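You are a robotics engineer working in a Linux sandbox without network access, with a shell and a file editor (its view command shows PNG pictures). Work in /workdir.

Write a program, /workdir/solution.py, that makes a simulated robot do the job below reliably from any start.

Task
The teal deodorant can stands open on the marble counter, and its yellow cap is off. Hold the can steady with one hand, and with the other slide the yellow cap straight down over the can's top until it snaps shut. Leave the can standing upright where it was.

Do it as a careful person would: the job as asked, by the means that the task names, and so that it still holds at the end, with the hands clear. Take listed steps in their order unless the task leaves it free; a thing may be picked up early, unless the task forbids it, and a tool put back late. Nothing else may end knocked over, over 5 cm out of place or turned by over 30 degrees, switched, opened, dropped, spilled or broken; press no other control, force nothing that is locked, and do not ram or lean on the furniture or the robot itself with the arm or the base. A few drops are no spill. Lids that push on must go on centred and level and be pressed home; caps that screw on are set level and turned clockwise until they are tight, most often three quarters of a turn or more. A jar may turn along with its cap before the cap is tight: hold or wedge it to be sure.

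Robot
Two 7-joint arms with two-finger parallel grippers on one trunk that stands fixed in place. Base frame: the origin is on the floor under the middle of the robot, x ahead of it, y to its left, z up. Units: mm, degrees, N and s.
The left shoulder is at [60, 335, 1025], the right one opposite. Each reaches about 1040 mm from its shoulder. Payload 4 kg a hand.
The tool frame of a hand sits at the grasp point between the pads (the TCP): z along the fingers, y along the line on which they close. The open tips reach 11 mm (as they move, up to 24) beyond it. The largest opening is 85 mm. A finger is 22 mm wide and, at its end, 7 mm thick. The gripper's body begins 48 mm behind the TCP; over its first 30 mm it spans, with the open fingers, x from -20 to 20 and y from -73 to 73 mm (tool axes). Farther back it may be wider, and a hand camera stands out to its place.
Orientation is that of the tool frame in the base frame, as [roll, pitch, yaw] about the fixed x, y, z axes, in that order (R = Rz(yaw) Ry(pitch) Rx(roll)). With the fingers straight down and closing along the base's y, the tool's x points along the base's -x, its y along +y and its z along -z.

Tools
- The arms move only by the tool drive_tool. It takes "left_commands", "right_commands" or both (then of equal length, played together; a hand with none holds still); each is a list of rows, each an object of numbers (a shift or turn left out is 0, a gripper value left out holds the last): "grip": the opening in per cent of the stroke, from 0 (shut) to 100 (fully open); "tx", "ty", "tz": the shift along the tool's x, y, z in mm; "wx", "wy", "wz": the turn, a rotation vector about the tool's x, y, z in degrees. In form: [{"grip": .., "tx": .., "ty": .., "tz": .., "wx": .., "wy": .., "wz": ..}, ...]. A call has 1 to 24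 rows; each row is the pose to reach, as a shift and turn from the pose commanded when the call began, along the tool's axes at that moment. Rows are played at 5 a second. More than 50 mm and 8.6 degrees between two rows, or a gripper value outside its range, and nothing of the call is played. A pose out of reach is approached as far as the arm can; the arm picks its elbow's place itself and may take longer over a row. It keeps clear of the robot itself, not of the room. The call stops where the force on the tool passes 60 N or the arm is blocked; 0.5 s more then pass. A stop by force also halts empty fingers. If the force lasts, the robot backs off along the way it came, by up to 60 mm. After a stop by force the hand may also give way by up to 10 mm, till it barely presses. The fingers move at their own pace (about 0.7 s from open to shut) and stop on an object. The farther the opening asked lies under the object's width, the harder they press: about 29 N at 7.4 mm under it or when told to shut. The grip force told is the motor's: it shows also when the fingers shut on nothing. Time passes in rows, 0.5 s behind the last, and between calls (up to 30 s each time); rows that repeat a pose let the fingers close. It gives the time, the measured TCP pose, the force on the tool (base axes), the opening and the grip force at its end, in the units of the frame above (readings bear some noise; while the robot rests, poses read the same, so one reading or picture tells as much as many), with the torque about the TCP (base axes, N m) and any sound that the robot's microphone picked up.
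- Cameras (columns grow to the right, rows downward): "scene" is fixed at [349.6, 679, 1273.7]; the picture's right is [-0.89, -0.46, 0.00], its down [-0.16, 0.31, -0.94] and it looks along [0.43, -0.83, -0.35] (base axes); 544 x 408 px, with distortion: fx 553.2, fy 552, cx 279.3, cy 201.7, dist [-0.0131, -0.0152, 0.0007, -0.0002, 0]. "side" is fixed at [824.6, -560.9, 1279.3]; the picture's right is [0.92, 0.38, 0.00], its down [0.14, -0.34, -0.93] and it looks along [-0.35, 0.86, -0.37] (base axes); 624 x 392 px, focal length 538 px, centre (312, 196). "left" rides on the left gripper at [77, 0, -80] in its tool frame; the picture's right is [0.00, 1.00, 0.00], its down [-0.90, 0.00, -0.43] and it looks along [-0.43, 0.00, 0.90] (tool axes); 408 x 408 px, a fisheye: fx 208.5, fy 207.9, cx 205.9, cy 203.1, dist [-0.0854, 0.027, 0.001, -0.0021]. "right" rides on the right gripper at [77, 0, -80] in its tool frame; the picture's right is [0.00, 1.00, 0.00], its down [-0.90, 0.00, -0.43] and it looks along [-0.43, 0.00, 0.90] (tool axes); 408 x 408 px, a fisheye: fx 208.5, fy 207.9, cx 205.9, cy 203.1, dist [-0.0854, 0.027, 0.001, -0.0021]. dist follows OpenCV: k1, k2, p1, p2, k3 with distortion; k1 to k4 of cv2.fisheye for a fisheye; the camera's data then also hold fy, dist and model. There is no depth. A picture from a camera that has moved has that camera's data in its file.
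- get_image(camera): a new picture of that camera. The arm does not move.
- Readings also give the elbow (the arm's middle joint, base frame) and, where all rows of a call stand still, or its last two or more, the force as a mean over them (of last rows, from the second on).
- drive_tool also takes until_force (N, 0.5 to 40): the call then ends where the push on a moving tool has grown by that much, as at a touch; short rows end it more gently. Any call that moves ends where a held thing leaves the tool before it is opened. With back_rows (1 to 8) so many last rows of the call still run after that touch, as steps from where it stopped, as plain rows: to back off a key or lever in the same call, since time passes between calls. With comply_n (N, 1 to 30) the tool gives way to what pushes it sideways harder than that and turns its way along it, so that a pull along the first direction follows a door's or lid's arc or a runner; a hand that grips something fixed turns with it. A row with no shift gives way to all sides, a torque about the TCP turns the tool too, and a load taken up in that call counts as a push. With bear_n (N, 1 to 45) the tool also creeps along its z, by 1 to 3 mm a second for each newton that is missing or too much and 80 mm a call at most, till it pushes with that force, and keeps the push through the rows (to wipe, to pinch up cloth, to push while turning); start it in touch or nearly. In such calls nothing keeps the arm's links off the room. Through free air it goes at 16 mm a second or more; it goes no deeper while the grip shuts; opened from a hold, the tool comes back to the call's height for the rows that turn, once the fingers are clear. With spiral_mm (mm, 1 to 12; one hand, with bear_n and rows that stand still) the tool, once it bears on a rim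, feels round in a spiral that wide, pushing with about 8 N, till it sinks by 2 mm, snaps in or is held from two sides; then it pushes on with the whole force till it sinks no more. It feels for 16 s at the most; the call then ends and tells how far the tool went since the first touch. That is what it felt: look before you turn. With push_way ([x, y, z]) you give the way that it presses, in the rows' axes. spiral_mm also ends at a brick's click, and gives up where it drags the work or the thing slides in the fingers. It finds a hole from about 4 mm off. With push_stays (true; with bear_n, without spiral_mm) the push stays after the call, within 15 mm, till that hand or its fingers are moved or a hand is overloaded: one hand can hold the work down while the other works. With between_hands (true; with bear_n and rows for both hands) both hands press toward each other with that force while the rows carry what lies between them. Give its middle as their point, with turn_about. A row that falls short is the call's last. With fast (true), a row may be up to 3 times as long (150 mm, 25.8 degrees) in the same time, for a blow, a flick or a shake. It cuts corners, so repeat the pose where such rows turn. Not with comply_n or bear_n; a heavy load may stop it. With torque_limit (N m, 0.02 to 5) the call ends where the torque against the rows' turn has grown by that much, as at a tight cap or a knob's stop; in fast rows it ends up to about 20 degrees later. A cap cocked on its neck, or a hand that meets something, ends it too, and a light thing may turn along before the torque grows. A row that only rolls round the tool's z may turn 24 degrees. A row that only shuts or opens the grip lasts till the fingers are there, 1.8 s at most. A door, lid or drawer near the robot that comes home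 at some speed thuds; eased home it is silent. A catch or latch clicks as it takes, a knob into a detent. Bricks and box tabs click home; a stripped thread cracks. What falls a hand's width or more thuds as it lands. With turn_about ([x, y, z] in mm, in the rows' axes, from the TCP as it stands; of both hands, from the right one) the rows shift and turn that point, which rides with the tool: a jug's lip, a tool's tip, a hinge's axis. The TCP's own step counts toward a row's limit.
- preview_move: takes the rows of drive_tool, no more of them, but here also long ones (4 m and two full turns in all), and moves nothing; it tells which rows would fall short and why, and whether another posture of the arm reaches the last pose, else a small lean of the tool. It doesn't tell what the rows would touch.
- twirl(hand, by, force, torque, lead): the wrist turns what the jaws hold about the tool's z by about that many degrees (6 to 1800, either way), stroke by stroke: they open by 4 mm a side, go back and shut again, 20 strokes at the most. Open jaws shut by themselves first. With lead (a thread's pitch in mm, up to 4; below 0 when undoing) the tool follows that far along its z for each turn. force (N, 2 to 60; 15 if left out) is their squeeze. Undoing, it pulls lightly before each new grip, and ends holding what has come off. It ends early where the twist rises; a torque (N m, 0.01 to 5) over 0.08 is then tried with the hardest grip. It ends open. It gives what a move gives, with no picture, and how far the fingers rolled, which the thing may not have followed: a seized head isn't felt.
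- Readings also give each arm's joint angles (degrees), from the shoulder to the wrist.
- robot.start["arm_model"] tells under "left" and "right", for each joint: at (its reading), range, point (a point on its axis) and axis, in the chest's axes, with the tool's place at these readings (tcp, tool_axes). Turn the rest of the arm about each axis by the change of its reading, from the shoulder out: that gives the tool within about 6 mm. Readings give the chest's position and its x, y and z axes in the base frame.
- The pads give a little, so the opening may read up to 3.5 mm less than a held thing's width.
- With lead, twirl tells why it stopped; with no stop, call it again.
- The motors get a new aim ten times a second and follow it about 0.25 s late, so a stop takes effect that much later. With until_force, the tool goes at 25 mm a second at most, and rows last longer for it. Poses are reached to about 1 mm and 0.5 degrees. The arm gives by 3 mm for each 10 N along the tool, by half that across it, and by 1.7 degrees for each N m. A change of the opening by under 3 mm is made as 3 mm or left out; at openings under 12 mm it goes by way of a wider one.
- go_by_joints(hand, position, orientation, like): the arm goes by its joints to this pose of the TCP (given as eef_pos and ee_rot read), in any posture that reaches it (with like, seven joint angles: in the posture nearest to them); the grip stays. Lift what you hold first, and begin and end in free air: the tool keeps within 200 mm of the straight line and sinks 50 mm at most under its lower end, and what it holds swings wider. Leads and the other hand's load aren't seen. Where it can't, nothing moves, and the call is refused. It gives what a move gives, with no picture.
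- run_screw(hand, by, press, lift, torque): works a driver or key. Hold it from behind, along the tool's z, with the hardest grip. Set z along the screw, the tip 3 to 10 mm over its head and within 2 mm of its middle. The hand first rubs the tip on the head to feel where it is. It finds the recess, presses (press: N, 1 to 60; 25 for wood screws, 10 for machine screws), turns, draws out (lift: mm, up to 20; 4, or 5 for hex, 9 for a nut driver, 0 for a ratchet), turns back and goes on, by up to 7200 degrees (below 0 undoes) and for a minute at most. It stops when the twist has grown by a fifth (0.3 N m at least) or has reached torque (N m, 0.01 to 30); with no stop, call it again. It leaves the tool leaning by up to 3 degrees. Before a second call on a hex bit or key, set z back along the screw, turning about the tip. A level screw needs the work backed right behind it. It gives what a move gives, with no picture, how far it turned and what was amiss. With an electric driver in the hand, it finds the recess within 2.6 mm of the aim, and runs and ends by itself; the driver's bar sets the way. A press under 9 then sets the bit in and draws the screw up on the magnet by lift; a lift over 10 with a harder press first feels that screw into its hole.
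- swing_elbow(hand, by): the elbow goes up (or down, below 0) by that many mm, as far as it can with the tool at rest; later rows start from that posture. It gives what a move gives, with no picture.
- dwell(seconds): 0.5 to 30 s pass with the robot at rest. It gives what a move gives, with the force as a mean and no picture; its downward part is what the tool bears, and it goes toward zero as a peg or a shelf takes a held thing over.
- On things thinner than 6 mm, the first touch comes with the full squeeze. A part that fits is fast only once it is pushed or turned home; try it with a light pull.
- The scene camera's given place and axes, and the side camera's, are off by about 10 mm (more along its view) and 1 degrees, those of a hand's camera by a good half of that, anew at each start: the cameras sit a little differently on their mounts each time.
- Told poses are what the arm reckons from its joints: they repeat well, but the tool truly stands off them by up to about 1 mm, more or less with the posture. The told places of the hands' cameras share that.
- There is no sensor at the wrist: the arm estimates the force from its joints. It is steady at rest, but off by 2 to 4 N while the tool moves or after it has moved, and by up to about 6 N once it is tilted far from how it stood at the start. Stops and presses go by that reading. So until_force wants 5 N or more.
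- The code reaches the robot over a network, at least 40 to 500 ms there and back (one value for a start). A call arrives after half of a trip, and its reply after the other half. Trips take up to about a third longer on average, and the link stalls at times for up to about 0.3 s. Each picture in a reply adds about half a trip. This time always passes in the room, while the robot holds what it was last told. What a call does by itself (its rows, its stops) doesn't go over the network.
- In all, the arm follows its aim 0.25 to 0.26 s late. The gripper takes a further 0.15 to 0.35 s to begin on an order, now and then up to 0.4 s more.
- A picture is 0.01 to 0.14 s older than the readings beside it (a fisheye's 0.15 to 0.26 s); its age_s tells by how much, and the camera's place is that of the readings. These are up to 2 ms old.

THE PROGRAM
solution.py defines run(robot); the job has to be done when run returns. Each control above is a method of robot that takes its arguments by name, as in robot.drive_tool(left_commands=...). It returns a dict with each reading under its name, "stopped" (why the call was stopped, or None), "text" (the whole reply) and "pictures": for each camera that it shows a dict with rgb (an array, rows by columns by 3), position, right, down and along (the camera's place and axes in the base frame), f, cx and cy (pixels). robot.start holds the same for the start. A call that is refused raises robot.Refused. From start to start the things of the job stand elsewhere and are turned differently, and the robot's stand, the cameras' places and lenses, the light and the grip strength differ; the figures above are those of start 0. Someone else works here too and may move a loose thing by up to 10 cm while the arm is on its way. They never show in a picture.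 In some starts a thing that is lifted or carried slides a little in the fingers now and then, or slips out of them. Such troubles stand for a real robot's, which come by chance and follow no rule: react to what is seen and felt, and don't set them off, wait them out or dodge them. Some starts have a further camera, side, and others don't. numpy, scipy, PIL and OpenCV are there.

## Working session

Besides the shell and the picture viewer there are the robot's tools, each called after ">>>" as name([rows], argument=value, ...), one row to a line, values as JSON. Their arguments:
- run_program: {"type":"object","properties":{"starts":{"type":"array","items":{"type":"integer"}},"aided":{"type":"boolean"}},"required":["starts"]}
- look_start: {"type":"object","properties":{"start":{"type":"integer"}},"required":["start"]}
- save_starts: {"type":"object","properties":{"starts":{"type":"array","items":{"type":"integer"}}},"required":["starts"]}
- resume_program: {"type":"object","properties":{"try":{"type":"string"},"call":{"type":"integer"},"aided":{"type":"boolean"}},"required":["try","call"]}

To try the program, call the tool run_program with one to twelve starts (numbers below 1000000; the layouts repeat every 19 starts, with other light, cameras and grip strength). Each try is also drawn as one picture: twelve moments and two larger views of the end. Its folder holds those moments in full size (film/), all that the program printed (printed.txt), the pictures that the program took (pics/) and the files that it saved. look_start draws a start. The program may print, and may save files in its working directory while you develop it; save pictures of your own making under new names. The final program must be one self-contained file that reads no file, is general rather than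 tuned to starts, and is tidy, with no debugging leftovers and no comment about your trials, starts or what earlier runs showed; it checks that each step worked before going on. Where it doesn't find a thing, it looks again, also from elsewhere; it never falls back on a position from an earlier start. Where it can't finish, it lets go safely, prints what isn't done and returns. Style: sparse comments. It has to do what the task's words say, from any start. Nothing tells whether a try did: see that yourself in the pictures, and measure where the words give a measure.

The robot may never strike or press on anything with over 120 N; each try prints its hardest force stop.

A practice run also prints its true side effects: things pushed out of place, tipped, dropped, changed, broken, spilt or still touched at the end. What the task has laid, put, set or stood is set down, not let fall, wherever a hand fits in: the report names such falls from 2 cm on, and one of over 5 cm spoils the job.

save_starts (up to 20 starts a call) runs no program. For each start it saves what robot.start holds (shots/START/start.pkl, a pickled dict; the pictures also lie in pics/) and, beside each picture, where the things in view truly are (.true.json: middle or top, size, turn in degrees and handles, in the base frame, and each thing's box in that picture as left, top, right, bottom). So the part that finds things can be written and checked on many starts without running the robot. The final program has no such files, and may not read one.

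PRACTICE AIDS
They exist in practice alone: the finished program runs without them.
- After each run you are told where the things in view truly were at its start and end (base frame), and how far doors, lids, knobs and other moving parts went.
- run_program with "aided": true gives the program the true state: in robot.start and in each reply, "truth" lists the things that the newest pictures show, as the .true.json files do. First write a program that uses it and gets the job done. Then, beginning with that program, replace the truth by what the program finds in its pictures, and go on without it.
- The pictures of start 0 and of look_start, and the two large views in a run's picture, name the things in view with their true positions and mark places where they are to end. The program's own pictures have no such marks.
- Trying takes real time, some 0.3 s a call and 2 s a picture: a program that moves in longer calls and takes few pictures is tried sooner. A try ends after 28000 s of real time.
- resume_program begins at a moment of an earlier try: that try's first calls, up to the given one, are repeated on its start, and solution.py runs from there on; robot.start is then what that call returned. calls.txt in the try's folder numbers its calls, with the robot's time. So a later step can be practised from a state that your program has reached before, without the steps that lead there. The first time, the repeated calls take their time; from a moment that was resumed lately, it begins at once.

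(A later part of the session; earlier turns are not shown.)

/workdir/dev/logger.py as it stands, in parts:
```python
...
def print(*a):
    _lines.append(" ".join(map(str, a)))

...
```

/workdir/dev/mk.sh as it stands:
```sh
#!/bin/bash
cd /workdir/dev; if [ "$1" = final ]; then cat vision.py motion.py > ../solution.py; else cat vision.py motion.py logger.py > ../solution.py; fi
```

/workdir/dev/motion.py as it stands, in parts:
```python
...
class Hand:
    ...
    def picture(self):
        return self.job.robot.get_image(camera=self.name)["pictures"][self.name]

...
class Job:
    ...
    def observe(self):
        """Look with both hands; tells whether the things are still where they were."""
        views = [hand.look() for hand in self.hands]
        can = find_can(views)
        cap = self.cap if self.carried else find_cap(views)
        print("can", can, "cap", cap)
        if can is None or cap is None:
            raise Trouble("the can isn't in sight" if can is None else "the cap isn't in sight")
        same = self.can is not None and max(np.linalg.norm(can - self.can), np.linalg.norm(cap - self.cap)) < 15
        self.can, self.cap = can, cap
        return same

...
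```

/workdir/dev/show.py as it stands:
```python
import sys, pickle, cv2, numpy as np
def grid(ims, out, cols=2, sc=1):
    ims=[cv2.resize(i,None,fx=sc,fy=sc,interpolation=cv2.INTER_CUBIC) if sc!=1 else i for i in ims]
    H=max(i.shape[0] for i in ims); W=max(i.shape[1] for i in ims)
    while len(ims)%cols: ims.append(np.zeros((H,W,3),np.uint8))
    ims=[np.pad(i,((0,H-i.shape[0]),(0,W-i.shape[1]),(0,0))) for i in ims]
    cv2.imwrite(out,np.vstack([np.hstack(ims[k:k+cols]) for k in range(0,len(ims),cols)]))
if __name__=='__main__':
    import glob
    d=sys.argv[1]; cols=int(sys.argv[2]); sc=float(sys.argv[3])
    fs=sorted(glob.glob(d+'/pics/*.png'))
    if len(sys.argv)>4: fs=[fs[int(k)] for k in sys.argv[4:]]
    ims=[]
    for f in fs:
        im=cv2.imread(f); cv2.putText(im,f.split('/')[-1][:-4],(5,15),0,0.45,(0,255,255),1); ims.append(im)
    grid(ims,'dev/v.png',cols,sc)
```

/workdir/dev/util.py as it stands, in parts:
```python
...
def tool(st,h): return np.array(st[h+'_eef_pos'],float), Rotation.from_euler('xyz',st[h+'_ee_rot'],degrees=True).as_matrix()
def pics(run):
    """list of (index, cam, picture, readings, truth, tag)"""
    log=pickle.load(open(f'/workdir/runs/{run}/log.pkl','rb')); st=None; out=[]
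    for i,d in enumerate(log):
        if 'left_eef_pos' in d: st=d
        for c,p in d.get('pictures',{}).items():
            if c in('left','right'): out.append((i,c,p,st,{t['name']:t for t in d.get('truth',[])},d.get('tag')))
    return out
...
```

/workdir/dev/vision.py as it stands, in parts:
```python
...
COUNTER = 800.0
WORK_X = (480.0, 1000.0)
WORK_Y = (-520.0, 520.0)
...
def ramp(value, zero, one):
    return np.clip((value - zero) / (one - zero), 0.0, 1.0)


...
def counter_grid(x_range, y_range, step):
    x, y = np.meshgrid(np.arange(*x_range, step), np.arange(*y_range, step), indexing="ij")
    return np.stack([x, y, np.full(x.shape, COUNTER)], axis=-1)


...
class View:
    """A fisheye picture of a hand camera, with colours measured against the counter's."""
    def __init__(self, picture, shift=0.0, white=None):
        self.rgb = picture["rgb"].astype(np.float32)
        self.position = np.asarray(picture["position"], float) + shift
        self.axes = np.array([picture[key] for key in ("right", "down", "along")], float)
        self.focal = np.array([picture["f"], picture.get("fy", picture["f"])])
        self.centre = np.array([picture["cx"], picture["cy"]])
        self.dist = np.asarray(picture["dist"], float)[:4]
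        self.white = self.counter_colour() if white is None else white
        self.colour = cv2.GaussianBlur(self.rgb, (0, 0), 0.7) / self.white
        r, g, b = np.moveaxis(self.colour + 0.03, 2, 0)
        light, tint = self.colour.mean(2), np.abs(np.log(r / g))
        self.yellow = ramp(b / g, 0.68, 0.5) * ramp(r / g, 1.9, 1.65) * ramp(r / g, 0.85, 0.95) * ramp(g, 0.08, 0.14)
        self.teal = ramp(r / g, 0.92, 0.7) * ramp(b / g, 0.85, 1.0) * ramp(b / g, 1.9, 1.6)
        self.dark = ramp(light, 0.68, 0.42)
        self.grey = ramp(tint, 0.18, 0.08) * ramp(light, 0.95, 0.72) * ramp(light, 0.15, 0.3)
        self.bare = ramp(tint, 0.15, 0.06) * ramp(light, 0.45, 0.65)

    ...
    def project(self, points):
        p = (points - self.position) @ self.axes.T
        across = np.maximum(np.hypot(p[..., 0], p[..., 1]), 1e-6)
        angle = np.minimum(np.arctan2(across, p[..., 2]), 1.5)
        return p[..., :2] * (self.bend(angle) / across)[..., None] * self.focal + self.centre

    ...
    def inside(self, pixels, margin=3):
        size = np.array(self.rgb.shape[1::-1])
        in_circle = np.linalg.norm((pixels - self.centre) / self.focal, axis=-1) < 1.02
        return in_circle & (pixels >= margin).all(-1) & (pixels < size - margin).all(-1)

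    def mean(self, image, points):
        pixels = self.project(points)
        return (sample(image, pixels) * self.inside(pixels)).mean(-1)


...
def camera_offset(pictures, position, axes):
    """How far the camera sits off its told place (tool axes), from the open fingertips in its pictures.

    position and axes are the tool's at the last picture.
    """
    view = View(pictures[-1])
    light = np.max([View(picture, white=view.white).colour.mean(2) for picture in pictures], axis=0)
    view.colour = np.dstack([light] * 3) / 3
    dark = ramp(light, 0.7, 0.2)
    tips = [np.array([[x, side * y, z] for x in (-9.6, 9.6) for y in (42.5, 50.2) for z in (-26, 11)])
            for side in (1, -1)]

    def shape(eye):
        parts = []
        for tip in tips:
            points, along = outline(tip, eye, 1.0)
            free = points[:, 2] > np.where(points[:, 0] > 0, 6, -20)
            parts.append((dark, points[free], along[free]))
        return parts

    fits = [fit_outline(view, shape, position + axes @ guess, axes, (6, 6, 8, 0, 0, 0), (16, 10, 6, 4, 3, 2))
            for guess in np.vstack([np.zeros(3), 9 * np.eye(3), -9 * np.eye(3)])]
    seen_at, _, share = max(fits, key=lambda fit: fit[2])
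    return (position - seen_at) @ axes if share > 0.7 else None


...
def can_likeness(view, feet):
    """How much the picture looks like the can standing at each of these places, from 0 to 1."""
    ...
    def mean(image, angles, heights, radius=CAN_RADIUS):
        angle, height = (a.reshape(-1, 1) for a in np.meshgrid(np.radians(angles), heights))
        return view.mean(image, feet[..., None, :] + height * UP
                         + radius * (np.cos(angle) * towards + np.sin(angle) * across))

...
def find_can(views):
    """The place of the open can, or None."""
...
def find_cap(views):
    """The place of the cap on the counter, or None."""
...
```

View /workdir/dev/v.png

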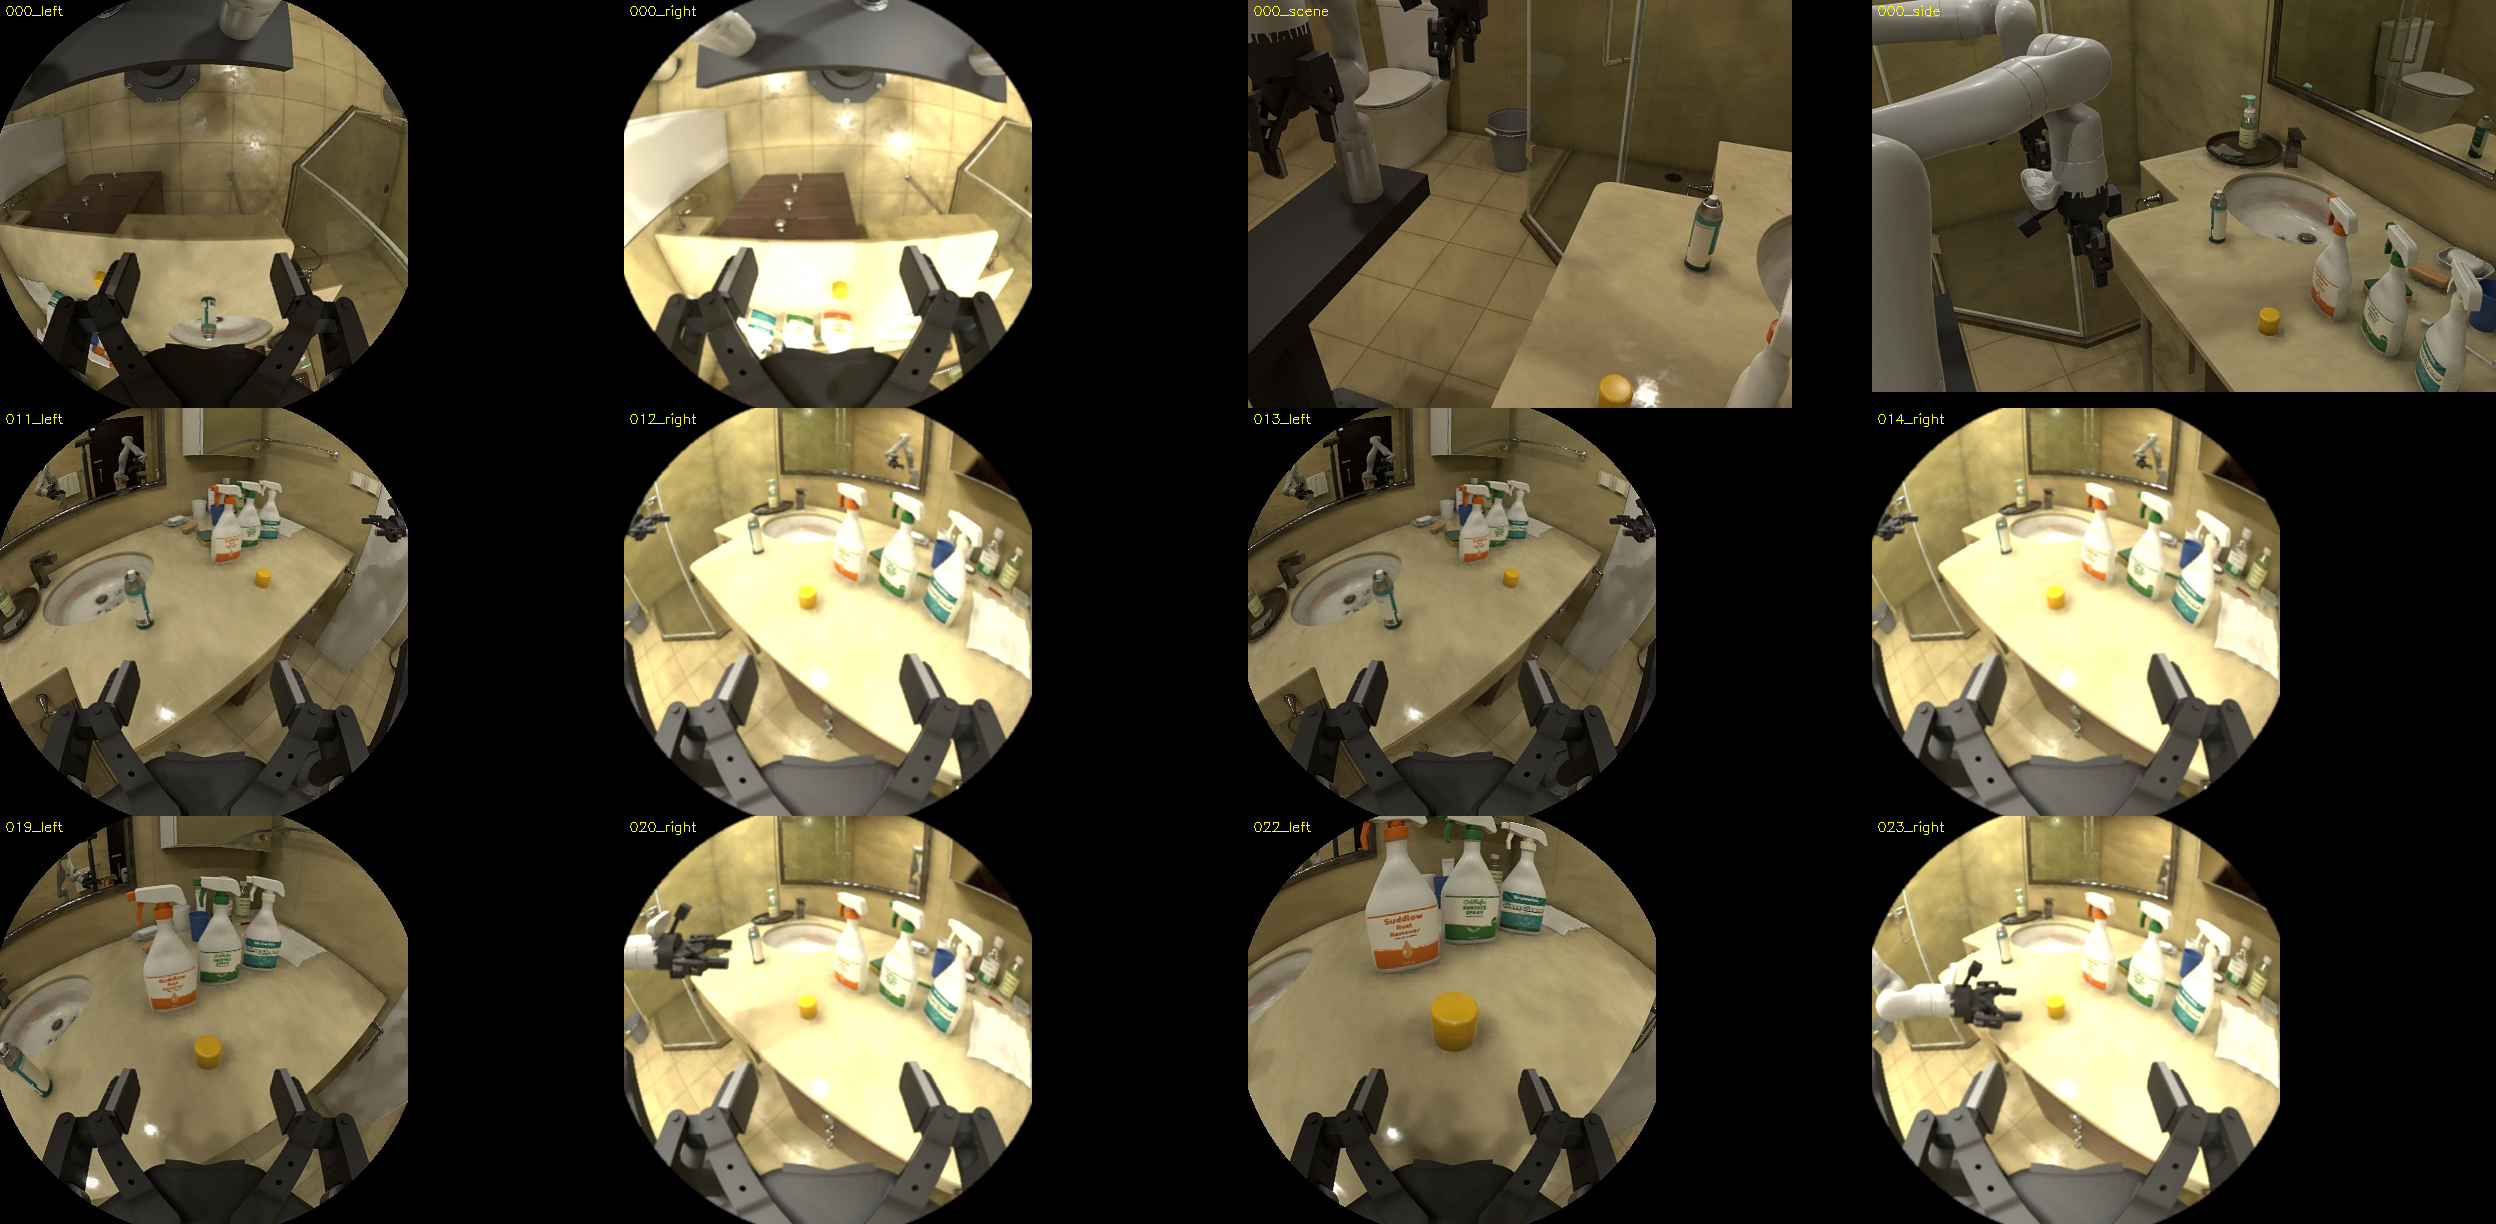

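```bash
cd /workdir/dev; python3 - <<'E'
from util import *; from vision import *
np.set_printoptions(precision=2,suppress=True,linewidth=200)
for s in range(19):
    T=pickle.load(open(f'/workdir/shots/{s}/start.pkl','rb'))
    print(s,*[f"{View(T['pictures'][h]).white} {View(T['pictures'][h]).white/View(T['pictures'][h]).white[2]} palm {T['pictures'][h]['rgb'][360:390,180:230].mean((0,1)).round()}" for h in HANDS])
P=pics('008_start16'); p=P[3][2]; v=View(p)
px=v.project(counter_grid((620,820),(-400,400),5.).reshape(-1,3)); u,w=np.rint(px[v.inside(px)]).astype(int).T; c=v.rgb[w,u]
for b in range(110,250,10):
    k=(c[:,2]>=b)&(c[:,2]<b+10)
    if k.sum()>5: print(b,k.sum(),np.median(c[k],0))
E
```

```text
Traceback (most recent call last):
  File "<stdin>", line 5, in <module>
NameError: name 'HANDS' is not defined
```

```bash
cd /workdir/dev; echo 'HANDS=("left","right")' >> util.py; python3 - <<'E'
from util import *; from vision import *
np.set_printoptions(precision=2,suppress=True,linewidth=200)
for s in range(19):
    T=pickle.load(open(f'/workdir/shots/{s}/start.pkl','rb'))
    print(s,*[f"{View(T['pictures'][h]).white} {(View(T['pictures'][h]).white/View(T['pictures'][h]).white[2])[:2]} palm {T['pictures'][h]['rgb'][360:390,180:230].mean((0,1)).round()}" for h in HANDS])
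P=pics('008_start16'); p=P[3][2]; v=View(p)
px=v.project(counter_grid((620,820),(-400,400),5.).reshape(-1,3)); u,w=np.rint(px[v.inside(px)]).astype(int).T; c=v.rgb[w,u]
for b in range(110,250,10):
    k=(c[:,2]>=b)&(c[:,2]<b+10)
    if k.sum()>5: print(b,k.sum(),np.median(c[k],0))
E
```

```text
0 [164. 159. 119.] [1.38 1.34] palm [15. 14.  9.] [172. 161. 118.] [1.46 1.36] palm [14. 12.  8.]
1 [175. 167. 127.] [1.38 1.31] palm [18. 16. 10.] [172. 162. 123.] [1.4  1.32] palm [15. 14. 10.]
2 [184. 170. 134.] [1.37 1.27] palm [19. 16. 10.] [165. 150. 115.] [1.43 1.3 ] palm [20. 17. 13.]
3 [228. 195. 138.] [1.65 1.41] palm [66. 53. 31.] [189.  169.5 122. ] [1.55 1.39] palm [18. 15. 10.]
4 [184. 166. 121.] [1.52 1.37] palm [19. 16. 10.] [183. 165. 120.] [1.52 1.38] palm [23. 20. 15.]
5 [223. 203. 151.] [1.48 1.34] palm [25. 22. 16.] [196. 175. 130.] [1.51 1.35] palm [27. 24. 19.]
6 [186. 173. 126.] [1.48 1.37] palm [19. 16.  9.] [179. 158. 112.] [1.6  1.41] palm [23. 19. 13.]
7 [166. 157. 118.] [1.41 1.33] palm [14. 12.  7.] [170. 154. 113.] [1.5  1.36] palm [19. 17. 13.]
8 [180. 170. 125.] [1.44 1.36] palm [23. 22. 15.] [159. 147. 107.] [1.49 1.37] palm [18. 16. 12.]
9 [183. 168. 127.] [1.44 1.32] palm [40. 35. 24.] [170. 162. 124.] [1.37 1.31] palm [13. 12.  9.]
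10 [159. 151. 117.] [1.36 1.29] palm [15. 14.  9.] [172. 160. 122.] [1.41 1.31] palm [25. 23. 19.]
11 [118. 104.  72.] [1.64 1.44] palm [9. 7. 4.] [158. 135.  96.] [1.65 1.41] palm [20. 16. 11.]
12 [182. 165. 118.] [1.54 1.4 ] palm [19. 16.  9.] [196. 175. 119.] [1.65 1.47] palm [66. 62. 43.]
13 [176. 161. 118.] [1.49 1.36] palm [16. 13.  7.] [179. 162. 120.] [1.49 1.35] palm [22. 19. 15.]
14 [212. 180. 132.] [1.61 1.36] palm [27. 21. 12.] [201. 183. 136.] [1.48 1.35] palm [28. 26. 20.]
15 [210. 175. 120.] [1.75 1.46] palm [24. 17.  8.] [214. 192. 138.] [1.55 1.39] palm [23. 20. 14.]
16 [183. 167. 122.] [1.5  1.37] palm [19. 16.  9.] [255. 255. 245.] [1.04 1.04] palm [60. 56. 45.]
17 [178. 160. 116.] [1.53 1.38] palm [15. 12.  7.] [181. 160. 113.] [1.6  1.42] palm [97. 79. 53.]
18 [177. 171. 133.] [1.33 1.29] palm [17. 16. 11.] [176. 165. 126.] [1.4  1.31] palm [62. 60. 51.]
110 6 [237.5 220.5 117. ]
120 11 [220. 191. 127.]
130 20 [229.  199.5 134. ]
140 24 [232.  207.5 145. ]
150 34 [241.  216.5 155. ]
160 35 [254. 233. 166.]
170 98 [254. 241. 175.]
180 709 [255. 255. 187.]
190 2036 [255. 255. 195.]
200 2249 [255. 255. 205.]
210 787 [255. 255. 212.]
220 62 [255. 255. 220.]
```

```bash
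cd /workdir/dev; python3 - <<'E'
s=open('vision.py').read()
s=s.replace('''        self.rgb = picture["rgb"].astype(np.float32)
''','''        rgb = picture["rgb"].astype(np.float32)
        self.rgb = np.where(rgb > 251, np.maximum(rgb, rgb[..., 2:] * MARBLE), rgb)  # undoes overexposure
''').replace("ramp(r / g, 0.85, 0.95)","ramp(r / g, 0.78, 0.9)").replace("WORK_X =","MARBLE = np.float32([1.48, 1.36, 1.0])\nWORK_X =")
open('vision.py','w').write(s)
s=open('motion.py').read()
s=s.replace('''        if can is None or cap is None:
''','''        if can is None and not self.carried:
            can = self.can
        if can is None or cap is None:
''')
open('motion.py','w').write(s)
E
./mk.sh; cat > t7.py <<'E'
from util import *; from vision import *
import vision
np.set_printoptions(precision=2,suppress=True,linewidth=200)
P=pics('008_start16'); pp=[p for p in P if p[1]=='right']
f0=vision.fit_outline
def spy(*a):
    r=f0(*a); print(r[0]-a[2],r[2]); spy.last=(a,r); return r
vision.fit_outline=spy
print(camera_offset([pp[0][2],pp[1][2]],*tool(pp[1][3],'right')))
vision.fit_outline=f0
v=View(pp[1][2]); print(v.white, can_likeness(v,counter_grid((820,870),(240,290),4.)).max(), find_can([v]), find_cap([v]))
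E
python3 t7.py
```

```text
[-3.46 -2.8   1.06] 0.704
[-5.84 -4.82 -7.35] 0.704
[-9.25  4.08  1.04] 0.696
[-9.88 -8.16  4.18] 0.704
[-1.08 -0.78  9.47] 0.704
[ 2.33 -9.68  1.08] 0.704
[ 2.97  2.58 -2.06] 0.696
[0.56 0.08 4.54]
[304.88 280.16 206.  ] 0.5138874 [835.8  269.85 800.  ] [757.48 -75.89 800.  ]
```

```bash
cd /workdir/dev; sed -i 's/if share > 0.7 else None/if share > 0.55 else None/' vision.py; ./mk.sh
```

```text
(no output)
```

>>> run_program(starts=[2,3,4,5,9,11,12,13,16,17], aided=true)

```text
start 2: the program ran to its end; ended at 100 s after 61 calls; force stops 0; side effects: none; picture: runs/009_start2/film.png
truly, at the start (base frame, mm): deodorant can middle [802.0, 63.0, 877.0], turned -123.0 degrees
truly, at the end (base frame, mm): deodorant can middle [803.0, 64.0, 877.0], turned -122.0 degrees; lid middle [803.0, 64.0, 944.0], turned -59.0 degrees; rust remover middle [975.0, -85.0, 935.0], turned -102.0 degrees; rust remover trigger middle [983.0, -49.0, 1025.0], turned to -0.0 degrees (shut 0.0, open 20.0); surface cleaner trigger middle [1011.0, -185.0, 1025.0], turned to -0.0 degrees (shut 0.0, open 20.0); surface cleaner middle [1000.0, -220.0, 935.0], turned -108.0 degrees; sponge middle [1120.0, -130.0, 816.0]; glass cleaner trigger middle [1019.0, -329.0, 1025.0], turned to -0.0 degrees (shut 0.0, open 20.0); glass cleaner middle [1000.0, -360.0, 935.0], turned -122.0 degrees
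truly, parts that move: room lights switch turns from -5 (shut) to 5 (open) degrees: 5 at the start, 5 to 5 on the way, 5 at the end; basin downlight switch turns from -5 (shut) to 5 (open) degrees: 5 at the start, 5 to 5 on the way, 5 at the end; glass cleaner trigger turns from 0 (shut) to 20 (open) degrees: -0 at the start, -0 to -0 on the way, -0 at the end; rust remover trigger turns from 0 (shut) to 20 (open) degrees: -0 at the start, -0 to -0 on the way, -0 at the end; surface cleaner trigger turns from 0 (shut) to 20 (open) degrees: -0 at the start, -0 to -0 on the way, -0 at the end; top drawer unit drawer slides from 0 (shut) to 333 (open) mm: 0 at the start, 0 to 0 on the way, 0 at the end; second drawer unit drawer slides from 0 (shut) to 333 (open) mm: 0 at the start, 0 to 0 on the way, 0 at the end
press 24 12.7 [-1.1 -0.3 11.2] True

start 3: the program ran to its end; ended at 83 s after 61 calls; force stops 0; side effects: none; picture: runs/009_start3/film.png
truly, at the start (base frame, mm): deodorant can middle [799.0, 169.0, 877.0], turned -11.0 degrees
truly, at the end (base frame, mm): deodorant can middle [799.0, 169.0, 877.0], turned -11.0 degrees; lid middle [799.0, 169.0, 944.0], turned -59.0 degrees; rust remover trigger middle [983.0, -49.0, 1025.0], turned to -0.0 degrees (shut 0.0, open 20.0); rust remover middle [975.0, -85.0, 935.0], turned -102.0 degrees; surface cleaner trigger middle [1011.0, -185.0, 1025.0], turned to -0.0 degrees (shut 0.0, open 20.0); surface cleaner middle [1000.0, -220.0, 935.0], turned -108.0 degrees
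truly, parts that move: room lights switch turns from -5 (shut) to 5 (open) degrees: 5 at the start, 5 to 5 on the way, 5 at the end; basin downlight switch turns from -5 (shut) to 5 (open) degrees: 5 at the start, 5 to 5 on the way, 5 at the end; glass cleaner trigger turns from 0 (shut) to 20 (open) degrees: -0 at the start, -0 to -0 on the way, -0 at the end; surface cleaner trigger turns from 0 (shut) to 20 (open) degrees: -0 at the start, -0 to -0 on the way, -0 at the end; rust remover trigger turns from 0 (shut) to 20 (open) degrees: -0 at the start, -0 to -0 on the way, -0 at the end; top drawer unit drawer slides from 0 (shut) to 333 (open) mm: 0 at the start, 0 to 0 on the way, 0 at the end; second drawer unit drawer slides from 0 (shut) to 333 (open) mm: 0 at the start, 0 to 0 on the way, 0 at the end
press 24 11.6 [-4.9 -1.1  7.4] True

start 4: the program ran to its end; ended at 82 s after 60 calls; force stops 0; side effects: none; picture: runs/009_start4/film.png
truly, at the start (base frame, mm): deodorant can middle [707.0, 40.0, 877.0], turned -67.0 degrees
truly, at the end (base frame, mm): deodorant can middle [706.0, 39.0, 877.0], turned -67.0 degrees; lid middle [706.0, 39.0, 944.0], turned -62.0 degrees; rust remover middle [975.0, -85.0, 935.0], turned -102.0 degrees; rust remover trigger middle [983.0, -49.0, 1025.0], turned to -0.0 degrees (shut 0.0, open 20.0); surface cleaner trigger middle [1011.0, -185.0, 1025.0], turned to -0.0 degrees (shut 0.0, open 20.0); surface cleaner middle [1000.0, -220.0, 935.0], turned -108.0 degrees; top drawer unit drawer middle [832.0, -263.0, 657.0], slid to 0.0 (shut 0.0, open 333.0)
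truly, parts that move: room lights switch turns from -5 (shut) to 5 (open) degrees: 5 at the start, 5 to 5 on the way, 5 at the end; basin downlight switch turns from -5 (shut) to 5 (open) degrees: 5 at the start, 5 to 5 on the way, 5 at the end; glass cleaner trigger turns from 0 (shut) to 20 (open) degrees: -0 at the start, -0 to -0 on the way, -0 at the end; surface cleaner trigger turns from 0 (shut) to 20 (open) degrees: -0 at the start, -0 to -0 on the way, -0 at the end; rust remover trigger turns from 0 (shut) to 20 (open) degrees: -0 at the start, -0 to -0 on the way, -0 at the end; top drawer unit drawer slides from 0 (shut) to 333 (open) mm: 0 at the start, 0 to 0 on the way, 0 at the end; second drawer unit drawer slides from 0 (shut) to 333 (open) mm: 0 at the start, 0 to 0 on the way, 0 at the end
press 21 12.0 [-2.   1.8 10.4] True

start 5: the program ran to its end; ended at 82 s after 61 calls; force stops 0; side effects: none; picture: runs/009_start5/film.png
truly, at the start (base frame, mm): deodorant can middle [668.0, 32.0, 877.0], turned 4.0 degrees
truly, at the end (base frame, mm): deodorant can middle [668.0, 32.0, 877.0], turned 4.0 degrees; lid middle [668.0, 32.0, 944.0], turned -61.0 degrees; rust remover middle [925.0, -85.0, 935.0], turned -102.0 degrees; rust remover trigger middle [933.0, -49.0, 1025.0], turned to -0.0 degrees (shut 0.0, open 20.0); surface cleaner trigger middle [961.0, -185.0, 1025.0], turned to -0.0 degrees (shut 0.0, open 20.0); surface cleaner middle [950.0, -220.0, 935.0], turned -108.0 degrees; top drawer unit drawer middle [782.0, -263.0, 657.0], slid to 0.0 (shut 0.0, open 333.0)
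truly, parts that move: glass cleaner trigger turns from 0 (shut) to 20 (open) degrees: -0 at the start, -0 to -0 on the way, -0 at the end; basin downlight switch turns from -5 (shut) to 5 (open) degrees: 5 at the start, 5 to 5 on the way, 5 at the end; room lights switch turns from -5 (shut) to 5 (open) degrees: 5 at the start, 5 to 5 on the way, 5 at the end; surface cleaner trigger turns from 0 (shut) to 20 (open) degrees: -0 at the start, -0 to -0 on the way, -0 at the end; rust remover trigger turns from 0 (shut) to 20 (open) degrees: -0 at the start, -0 to -0 on the way, -0 at the end; top drawer unit drawer slides from 0 (shut) to 333 (open) mm: 0 at the start, 0 to 0 on the way, 0 at the end; second drawer unit drawer slides from 0 (shut) to 333 (open) mm: 0 at the start, 0 to 0 on the way, 0 at the end
press 24 12.3 [-4.4 -1.9 14.1] True

start 9: the program ran to its end; ended at 96 s after 63 calls; force stops 0; side effects: none; picture: runs/009_start9/film.png
truly, at the start (base frame, mm): deodorant can middle [749.0, 245.0, 877.0], turned -3.0 degrees; lid middle [760.0, -30.0, 821.0], turned -90.0 degrees
truly, at the end (base frame, mm): deodorant can middle [749.0, 245.0, 877.0], turned -3.0 degrees; lid middle [749.0, 245.0, 944.0], turned -58.0 degrees; rust remover trigger middle [933.0, 1.0, 1025.0], turned to -0.0 degrees (shut 0.0, open 20.0); rust remover middle [925.0, -35.0, 935.0], turned -102.0 degrees; surface cleaner trigger middle [961.0, -135.0, 1025.0], turned to -0.0 degrees (shut 0.0, open 20.0); surface cleaner middle [950.0, -170.0, 935.0], turned -108.0 degrees
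truly, parts that move: basin downlight switch turns from -5 (shut) to 5 (open) degrees: 5 at the start, 5 to 5 on the way, 5 at the end; room lights switch turns from -5 (shut) to 5 (open) degrees: 5 at the start, 5 to 5 on the way, 5 at the end; glass cleaner trigger turns from 0 (shut) to 20 (open) degrees: -0 at the start, -0 to -0 on the way, -0 at the end; rust remover trigger turns from 0 (shut) to 20 (open) degrees: -0 at the start, -0 to -0 on the way, -0 at the end; surface cleaner trigger turns from 0 (shut) to 20 (open) degrees: -0 at the start, -0 to -0 on the way, -0 at the end; top drawer unit drawer slides from 0 (shut) to 333 (open) mm: 0 at the start, 0 to 0 on the way, 0 at the end; second drawer unit drawer slides from 0 (shut) to 333 (open) mm: 0 at the start, 0 to 0 on the way, 0 at the end
press 24 11.4 [-2.1 -0.4 10.7] True

start 11: the program ran to its end; ended at 82 s after 62 calls; force stops 0; side effects: none; picture: runs/009_start11/film.png
truly, at the start (base frame, mm): deodorant can middle [602.0, 23.0, 877.0], turned 106.0 degrees; lid middle [710.0, -130.0, 821.0], turned -90.0 degrees
truly, at the end (base frame, mm): deodorant can middle [602.0, 23.0, 877.0], turned 106.0 degrees; lid middle [602.0, 23.0, 944.0], turned -53.0 degrees; rust remover middle [875.0, -135.0, 935.0], turned -102.0 degrees; rust remover trigger middle [883.0, -99.0, 1025.0], turned to -0.0 degrees (shut 0.0, open 20.0); surface cleaner trigger middle [911.0, -235.0, 1025.0], turned to -0.0 degrees (shut 0.0, open 20.0); surface cleaner middle [900.0, -270.0, 935.0], turned -108.0 degrees; top drawer unit drawer middle [732.0, -313.0, 657.0], slid to 0.0 (shut 0.0, open 333.0)
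truly, parts that move: surface cleaner trigger turns from 0 (shut) to 20 (open) degrees: -0 at the start, -0 to -0 on the way, -0 at the end; basin downlight switch turns from -5 (shut) to 5 (open) degrees: 5 at the start, 5 to 5 on the way, 5 at the end; room lights switch turns from -5 (shut) to 5 (open) degrees: 5 at the start, 5 to 5 on the way, 5 at the end; rust remover trigger turns from 0 (shut) to 20 (open) degrees: -0 at the start, -0 to -0 on the way, -0 at the end; top drawer unit drawer slides from 0 (shut) to 333 (open) mm: 0 at the start, 0 to 0 on the way, 0 at the end; glass cleaner trigger turns from 0 (shut) to 20 (open) degrees: -0 at the start, -0 to -0 on the way, -0 at the end; second drawer unit drawer slides from 0 (shut) to 333 (open) mm: 0 at the start, 0 to 0 on the way, 0 at the end
press 21 10.4 [ 1.8 -2.3 12.7] True

start 12: the program ran to its end; ended at 118 s after 66 calls; force stops 0; side effects: none; picture: runs/009_start12/film.png
truly, at the start (base frame, mm): deodorant can middle [833.0, -86.0, 877.0], turned -40.0 degrees
truly, at the end (base frame, mm): deodorant can middle [832.0, -85.0, 877.0], turned -40.0 degrees; lid middle [832.0, -85.0, 944.0], turned -113.0 degrees; rust remover middle [925.0, -35.0, 935.0], turned -102.0 degrees; rust remover trigger middle [933.0, 1.0, 1025.0], turned to -0.0 degrees (shut 0.0, open 20.0); surface cleaner middle [950.0, -170.0, 935.0], turned -108.0 degrees; surface cleaner trigger middle [961.0, -135.0, 1025.0], turned to -0.0 degrees (shut 0.0, open 20.0); glass cleaner middle [950.0, -310.0, 935.0], turned -122.0 degrees; glass cleaner trigger middle [969.0, -279.0, 1025.0], turned to -0.0 degrees (shut 0.0, open 20.0); sponge middle [1070.0, -80.0, 816.0];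 toothbrush middle [1090.0, -270.0, 808.0], turned -82.0 degrees; plastic cup middle [1190.0, -250.0, 850.0], turned -90.0 degrees; nail brush middle [1200.0, -90.0, 817.0], turned -75.0 degrees
truly, parts that move: basin downlight switch turns from -5 (shut) to 5 (open) degrees: 5 at the start, 5 to 5 on the way, 5 at the end; room lights switch turns from -5 (shut) to 5 (open) degrees: 5 at the start, 5 to 5 on the way, 5 at the end; glass cleaner trigger turns from 0 (shut) to 20 (open) degrees: -0 at the start, -0 to -0 on the way, -0 at the end; surface cleaner trigger turns from 0 (shut) to 20 (open) degrees: -0 at the start, -0 to -0 on the way, -0 at the end; rust remover trigger turns from 0 (shut) to 20 (open) degrees: -0 at the start, -0 to -0 on the way, -0 at the end; top drawer unit drawer slides from 0 (shut) to 333 (open) mm: 0 at the start, 0 to 0 on the way, 0 at the end; second drawer unit drawer slides from 0 (shut) to 333 (open) mm: 0 at the start, 0 to 0 on the way, 0 at the end
press 24 11.3 [-4.4 -1.4 11.2] True

start 13: the program ran to its end; ended at 77 s after 61 calls; force stops 0; side effects: none; picture: runs/009_start13/film.png
truly, at the start (base frame, mm): deodorant can middle [595.0, 301.0, 877.0], turned 78.0 degrees
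truly, at the end (base frame, mm): deodorant can middle [595.0, 301.0, 877.0], turned 78.0 degrees; lid middle [595.0, 301.0, 944.0], turned -55.0 degrees; rust remover trigger middle [883.0, 1.0, 1025.0], turned to -0.0 degrees (shut 0.0, open 20.0); rust remover middle [875.0, -35.0, 935.0], turned -102.0 degrees
truly, parts that move: basin downlight switch turns from -5 (shut) to 5 (open) degrees: 5 at the start, 5 to 5 on the way, 5 at the end; glass cleaner trigger turns from 0 (shut) to 20 (open) degrees: -0 at the start, -0 to -0 on the way, -0 at the end; surface cleaner trigger turns from 0 (shut) to 20 (open) degrees: -0 at the start, -0 to -0 on the way, -0 at the end; room lights switch turns from -5 (shut) to 5 (open) degrees: 5 at the start, 5 to 5 on the way, 5 at the end; rust remover trigger turns from 0 (shut) to 20 (open) degrees: -0 at the start, -0 to -0 on the way, -0 at the end; top drawer unit drawer slides from 0 (shut) to 333 (open) mm: 0 at the start, 0 to 0 on the way, 0 at the end; second drawer unit drawer slides from 0 (shut) to 333 (open) mm: 0 at the start, 0 to 0 on the way, 0 at the end
press 24 10.9 [-5.6 -5.3 13.1] True

start 16: the program ran to its end; ended at 88 s after 61 calls; force stops 0; side effects: none; picture: runs/009_start16/film.png
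truly, at the start (base frame, mm): deodorant can middle [843.0, 264.0, 877.0], turned 107.0 degrees
truly, at the end (base frame, mm): deodorant can middle [843.0, 264.0, 877.0], turned 107.0 degrees; lid middle [843.0, 264.0, 944.0], turned -104.0 degrees; rust remover middle [925.0, -85.0, 935.0], turned -102.0 degrees; rust remover trigger middle [933.0, -49.0, 1025.0], turned to -0.0 degrees (shut 0.0, open 20.0); left towel ring middle [804.0, 644.0, 657.0], turned to 0.0 degrees (shut 0.0, open 90.0); sponge middle [1070.0, -130.0, 816.0]
truly, parts that move: glass cleaner trigger turns from 0 (shut) to 20 (open) degrees: -0 at the start, -0 to -0 on the way, -0 at the end; surface cleaner trigger turns from 0 (shut) to 20 (open) degrees: -0 at the start, -0 to -0 on the way, -0 at the end; room lights switch turns from -5 (shut) to 5 (open) degrees: 5 at the start, 5 to 5 on the way, 5 at the end; rust remover trigger turns from 0 (shut) to 20 (open) degrees: -0 at the start, -0 to -0 on the way, -0 at the end; top drawer unit drawer slides from 0 (shut) to 333 (open) mm: 0 at the start, 0 to 0 on the way, 0 at the end; second drawer unit drawer slides from 0 (shut) to 333 (open) mm: 0 at the start, 0 to 0 on the way, 0 at the end; left towel ring turns from 0 (shut) to 90 (open) degrees: 0 at the start, 0 to 0 on the way, 0 at the end; pop-up waste slides from 0 (shut) to 11 (open) mm: -0 at the start, -0 to -0 on the way, -0 at the end
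press 21 11.2 [ 0.6  1.6 15.9] True

start 17: the program ran to its end; ended at 104 s after 62 calls; force stops 0; side effects: none; picture: runs/009_start17/film.png
truly, at the start (base frame, mm): deodorant can middle [854.0, 205.0, 877.0], turned -124.0 degrees
truly, at the end (base frame, mm): deodorant can middle [855.0, 205.0, 877.0], turned -125.0 degrees; lid middle [855.0, 205.0, 944.0], turned -107.0 degrees; rust remover middle [925.0, -85.0, 935.0], turned -102.0 degrees; rust remover trigger middle [933.0, -49.0, 1025.0], turned to -0.0 degrees (shut 0.0, open 20.0); sponge middle [1070.0, -130.0, 816.0]; surface cleaner middle [950.0, -220.0, 935.0], turned -108.0 degrees; surface cleaner trigger middle [961.0, -185.0, 1025.0], turned to -0.0 degrees (shut 0.0, open 20.0); top drawer unit drawer middle [782.0, -263.0, 657.0], slid to 0.0 (shut 0.0, open 333.0)
truly, parts that move: glass cleaner trigger turns from 0 (shut) to 20 (open) degrees: -0 at the start, -0 to -0 on the way, -0 at the end; basin downlight switch turns from -5 (shut) to 5 (open) degrees: 5 at the start, 5 to 5 on the way, 5 at the end; room lights switch turns from -5 (shut) to 5 (open) degrees: 5 at the start, 5 to 5 on the way, 5 at the end; surface cleaner trigger turns from 0 (shut) to 20 (open) degrees: -0 at the start, -0 to -0 on the way, -0 at the end; rust remover trigger turns from 0 (shut) to 20 (open) degrees: -0 at the start, -0 to -0 on the way, -0 at the end; top drawer unit drawer slides from 0 (shut) to 333 (open) mm: 0 at the start, 0 to 0 on the way, 0 at the end; second drawer unit drawer slides from 0 (shut) to 333 (open) mm: 0 at the start, 0 to 0 on the way, 0 at the end; pop-up waste slides from 0 (shut) to 11 (open) mm: -0 at the start, -0 to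 -0 on the way, -0 at the end
press 21 10.8 [-2.4  1.3  9.8] True
```

```bash
cd /workdir; for s in 2 3 4 5 9 11 12 13 16 17; do echo "== $s"; grep -E '^(pick|meet|rim|held|refused|left|right)' runs/009_start$s/notes.txt | tr '\n' '|' ; echo; done; grep -v '#' runs/009_start12/notes.txt | head -16; grep -h '#' runs/009_start*/notes.txt | grep -E 'heard|stop' | grep -v 'heard: snap'
```

```text
== 2
left camera [ 2.1  0.4 -2.4]|right camera [8.5 3.8 3.9]|pick right 20 0.0|meet 51 -41.0 0.4|held left [804.3  63.  799.7] 0.53|held right [803.8  64.4 800. ] 0.66|rim [ -0.4  -2.2 169.8] [-0.3  0.2 57.3] 0.95 gap 45.2|rim [ -0.2  -0.2 157.3] [ 0.3 -0.2 57.3] 0.87 gap 46.8|
== 3
left camera [-2.1  5.6 11.2]|right camera [ 6.3 -6.5 -9.5]|pick right 20 0.0|meet 51 -41.0 0.4|held left [798.7 168.5 800.6] 0.62|held right [801.  168.4 800. ] 0.64|rim [ -2.6  -0.8 171.3] [ 0.6  0.7 57.3] 0.96 gap 45.6|rim [ -0.6   0.5 156.3] [ 0.   0.2 57.3] 0.76 gap 47.3|
== 4
left camera [-1.5  7.  -2.6]|right camera [-1.6 -1.4  5. ]|pick right 20 0.0|meet 48 -44.0 0.3|held left [707.5  38.9 800.3] 0.62|held right [708.6  38.9 799.6] 0.65|rim [ -1.8   0.1 170.6] [ 0.7  1.  57.3] 0.87 gap 44.9|rim [  0.8  -0.5 156.4] [-0.9 -0.7 57.3] 0.72 gap 46.9|
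== 5
left camera [ -3.3   5.2 -12. ]|right camera [-2.6  3.2  4.3]|pick right 20 0.0|meet 48 -44.0 0.2|held left [667.5  30.9 799.5] 0.8|held right [668.2  32.2 799.9] 0.61|rim [ -2.2   0.2 169.4] [ 0.1  0.3 57.3] 0.97 gap 44.9|rim [  1.6  -0.2 157.8] [-0.7 -1.  57.3] 0.88 gap 46.4|
== 9
left camera [ 2.9 -0.6 10.5]|right camera [  5.3  -0.3 -15.5]|pick right 25 0.0|meet 57 -35.0 0.6|held left [750.4 243.6 800.4] 0.54|held right [750.4 246.9 800.1] 0.64|rim [ -0.3  -1.  170. ] [-0.2 -0.6 57.3] 0.9 gap 45.6|rim [ -0.1  -0.3 157.6] [ 0.5 -0.  57.3] 0.73 gap 47.2|
== 11
left camera [-1.8  1.1  6.7]|right camera [ 1.5 -2.3  3.1]|pick right 15 0.0|meet 48 -44.0 0.2|held left [602.7  20.4 800.4] 0.57|held right [604.3  24.4 800.5] 0.73|rim [ -4.9  -3.9 169.5] [-1.2 -1.6 57.3] 0.76 gap 44.9|rim [  0.9  -2.6 158.5] [ 0.6  0.2 57.3] 0.75 gap 46.0|
== 12
left camera [-3.   0.6 -1.4]|right camera [-1.7 -1.9 13.7]|pick left -30 0.1|pick left -25 0.0|meet -51 41.0 0.4|held left [836.5 -87.3 800.8] 0.5|held right [832.1 -82.8 801. ] 0.49|rim [ -0.2   0.3 171.4] [ 0.4 -1.  57.3] 0.93 gap 44.6|rim [ -0.6  -1.  157.1] [-0.5  1.1 57.3] 0.82 gap 47.2|
== 13
left camera [-3.1 -0.8 -0.3]|right camera [-2.4 -4.2  2. ]|pick right 25 0.0|meet 63 -29.0 0.9|held left [596.7 300.  801.3] 0.59|held right [599.5 300.2 799.7] 0.67|rim [ -2.5  -2.5 171.7] [-0.4 -0.8 57.3] 0.92 gap 44.8|rim [ -2.3   1.8 156.4] [-0.1  0.4 57.3] 0.72 gap 46.7|
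== 16
left camera [ 9.9  0.8 -2.9]|right camera [0.8 0.1 4.8]|pick left -30 0.0|meet -45 47.0 6.7|held left [845.  263.3 800.2] 0.83|held right [843.1 266.3 800.7] 0.61|rim [  0.7  -0.3 171.4] [-0.9  0.6 57.3] 0.94 gap 45.2|rim [ -0.3  -0.6 156.9] [ 0.4  0.1 57.3] 0.77 gap 46.7|
== 17
left camera [11.   2.  -7.4]|right camera [-1.4 -1.  14.1]|pick left -30 0.0|meet -48 44.0 2.7|held left [856.4 202.9 800.2] 0.7|held right [854.6 204.4 801.2] 0.57|rim [ -0.7  -1.7 171.5] [ 0.  -0.5 57.3] 0.96 gap 45.2|rim [ -0.   -0.3 157.1] [-0.1  0.7 57.3] 0.68 gap 46.8|
left camera [-3.   0.6 -1.4]
right camera [-1.7 -1.9 13.7]
can [833.  -79.7 800. ] cap [772.3 -42.2 800. ]
pick left -30 0.1
can [830.8 -82.3 800. ] cap [757.1 -27.7 800. ]
pick left -25 0.0
can [831.  -82.1 800. ] cap [757.1 -27.8 800. ]
can [832.5 -82.7 800. ] cap [758.7 -27.9 800. ]
can [832.7 -83.2 800. ] cap [758.8 -28.4 800. ]
meet -51 41.0 0.4
can [831.3 -82.3 800. ] cap [758.8 -28.4 800. ]
can [832.2 -82.8 800. ] cap [758.8 -28.4 800. ]
can [832.1 -83.1 800. ] cap [758.8 -28.4 800. ]
held left [836.5 -87.3 800.8] 0.5
held right [832.1 -82.8 801. ] 0.49
rim [ -0.2   0.3 171.4] [ 0.4 -1.  57.3] 0.93 gap 44.6
```

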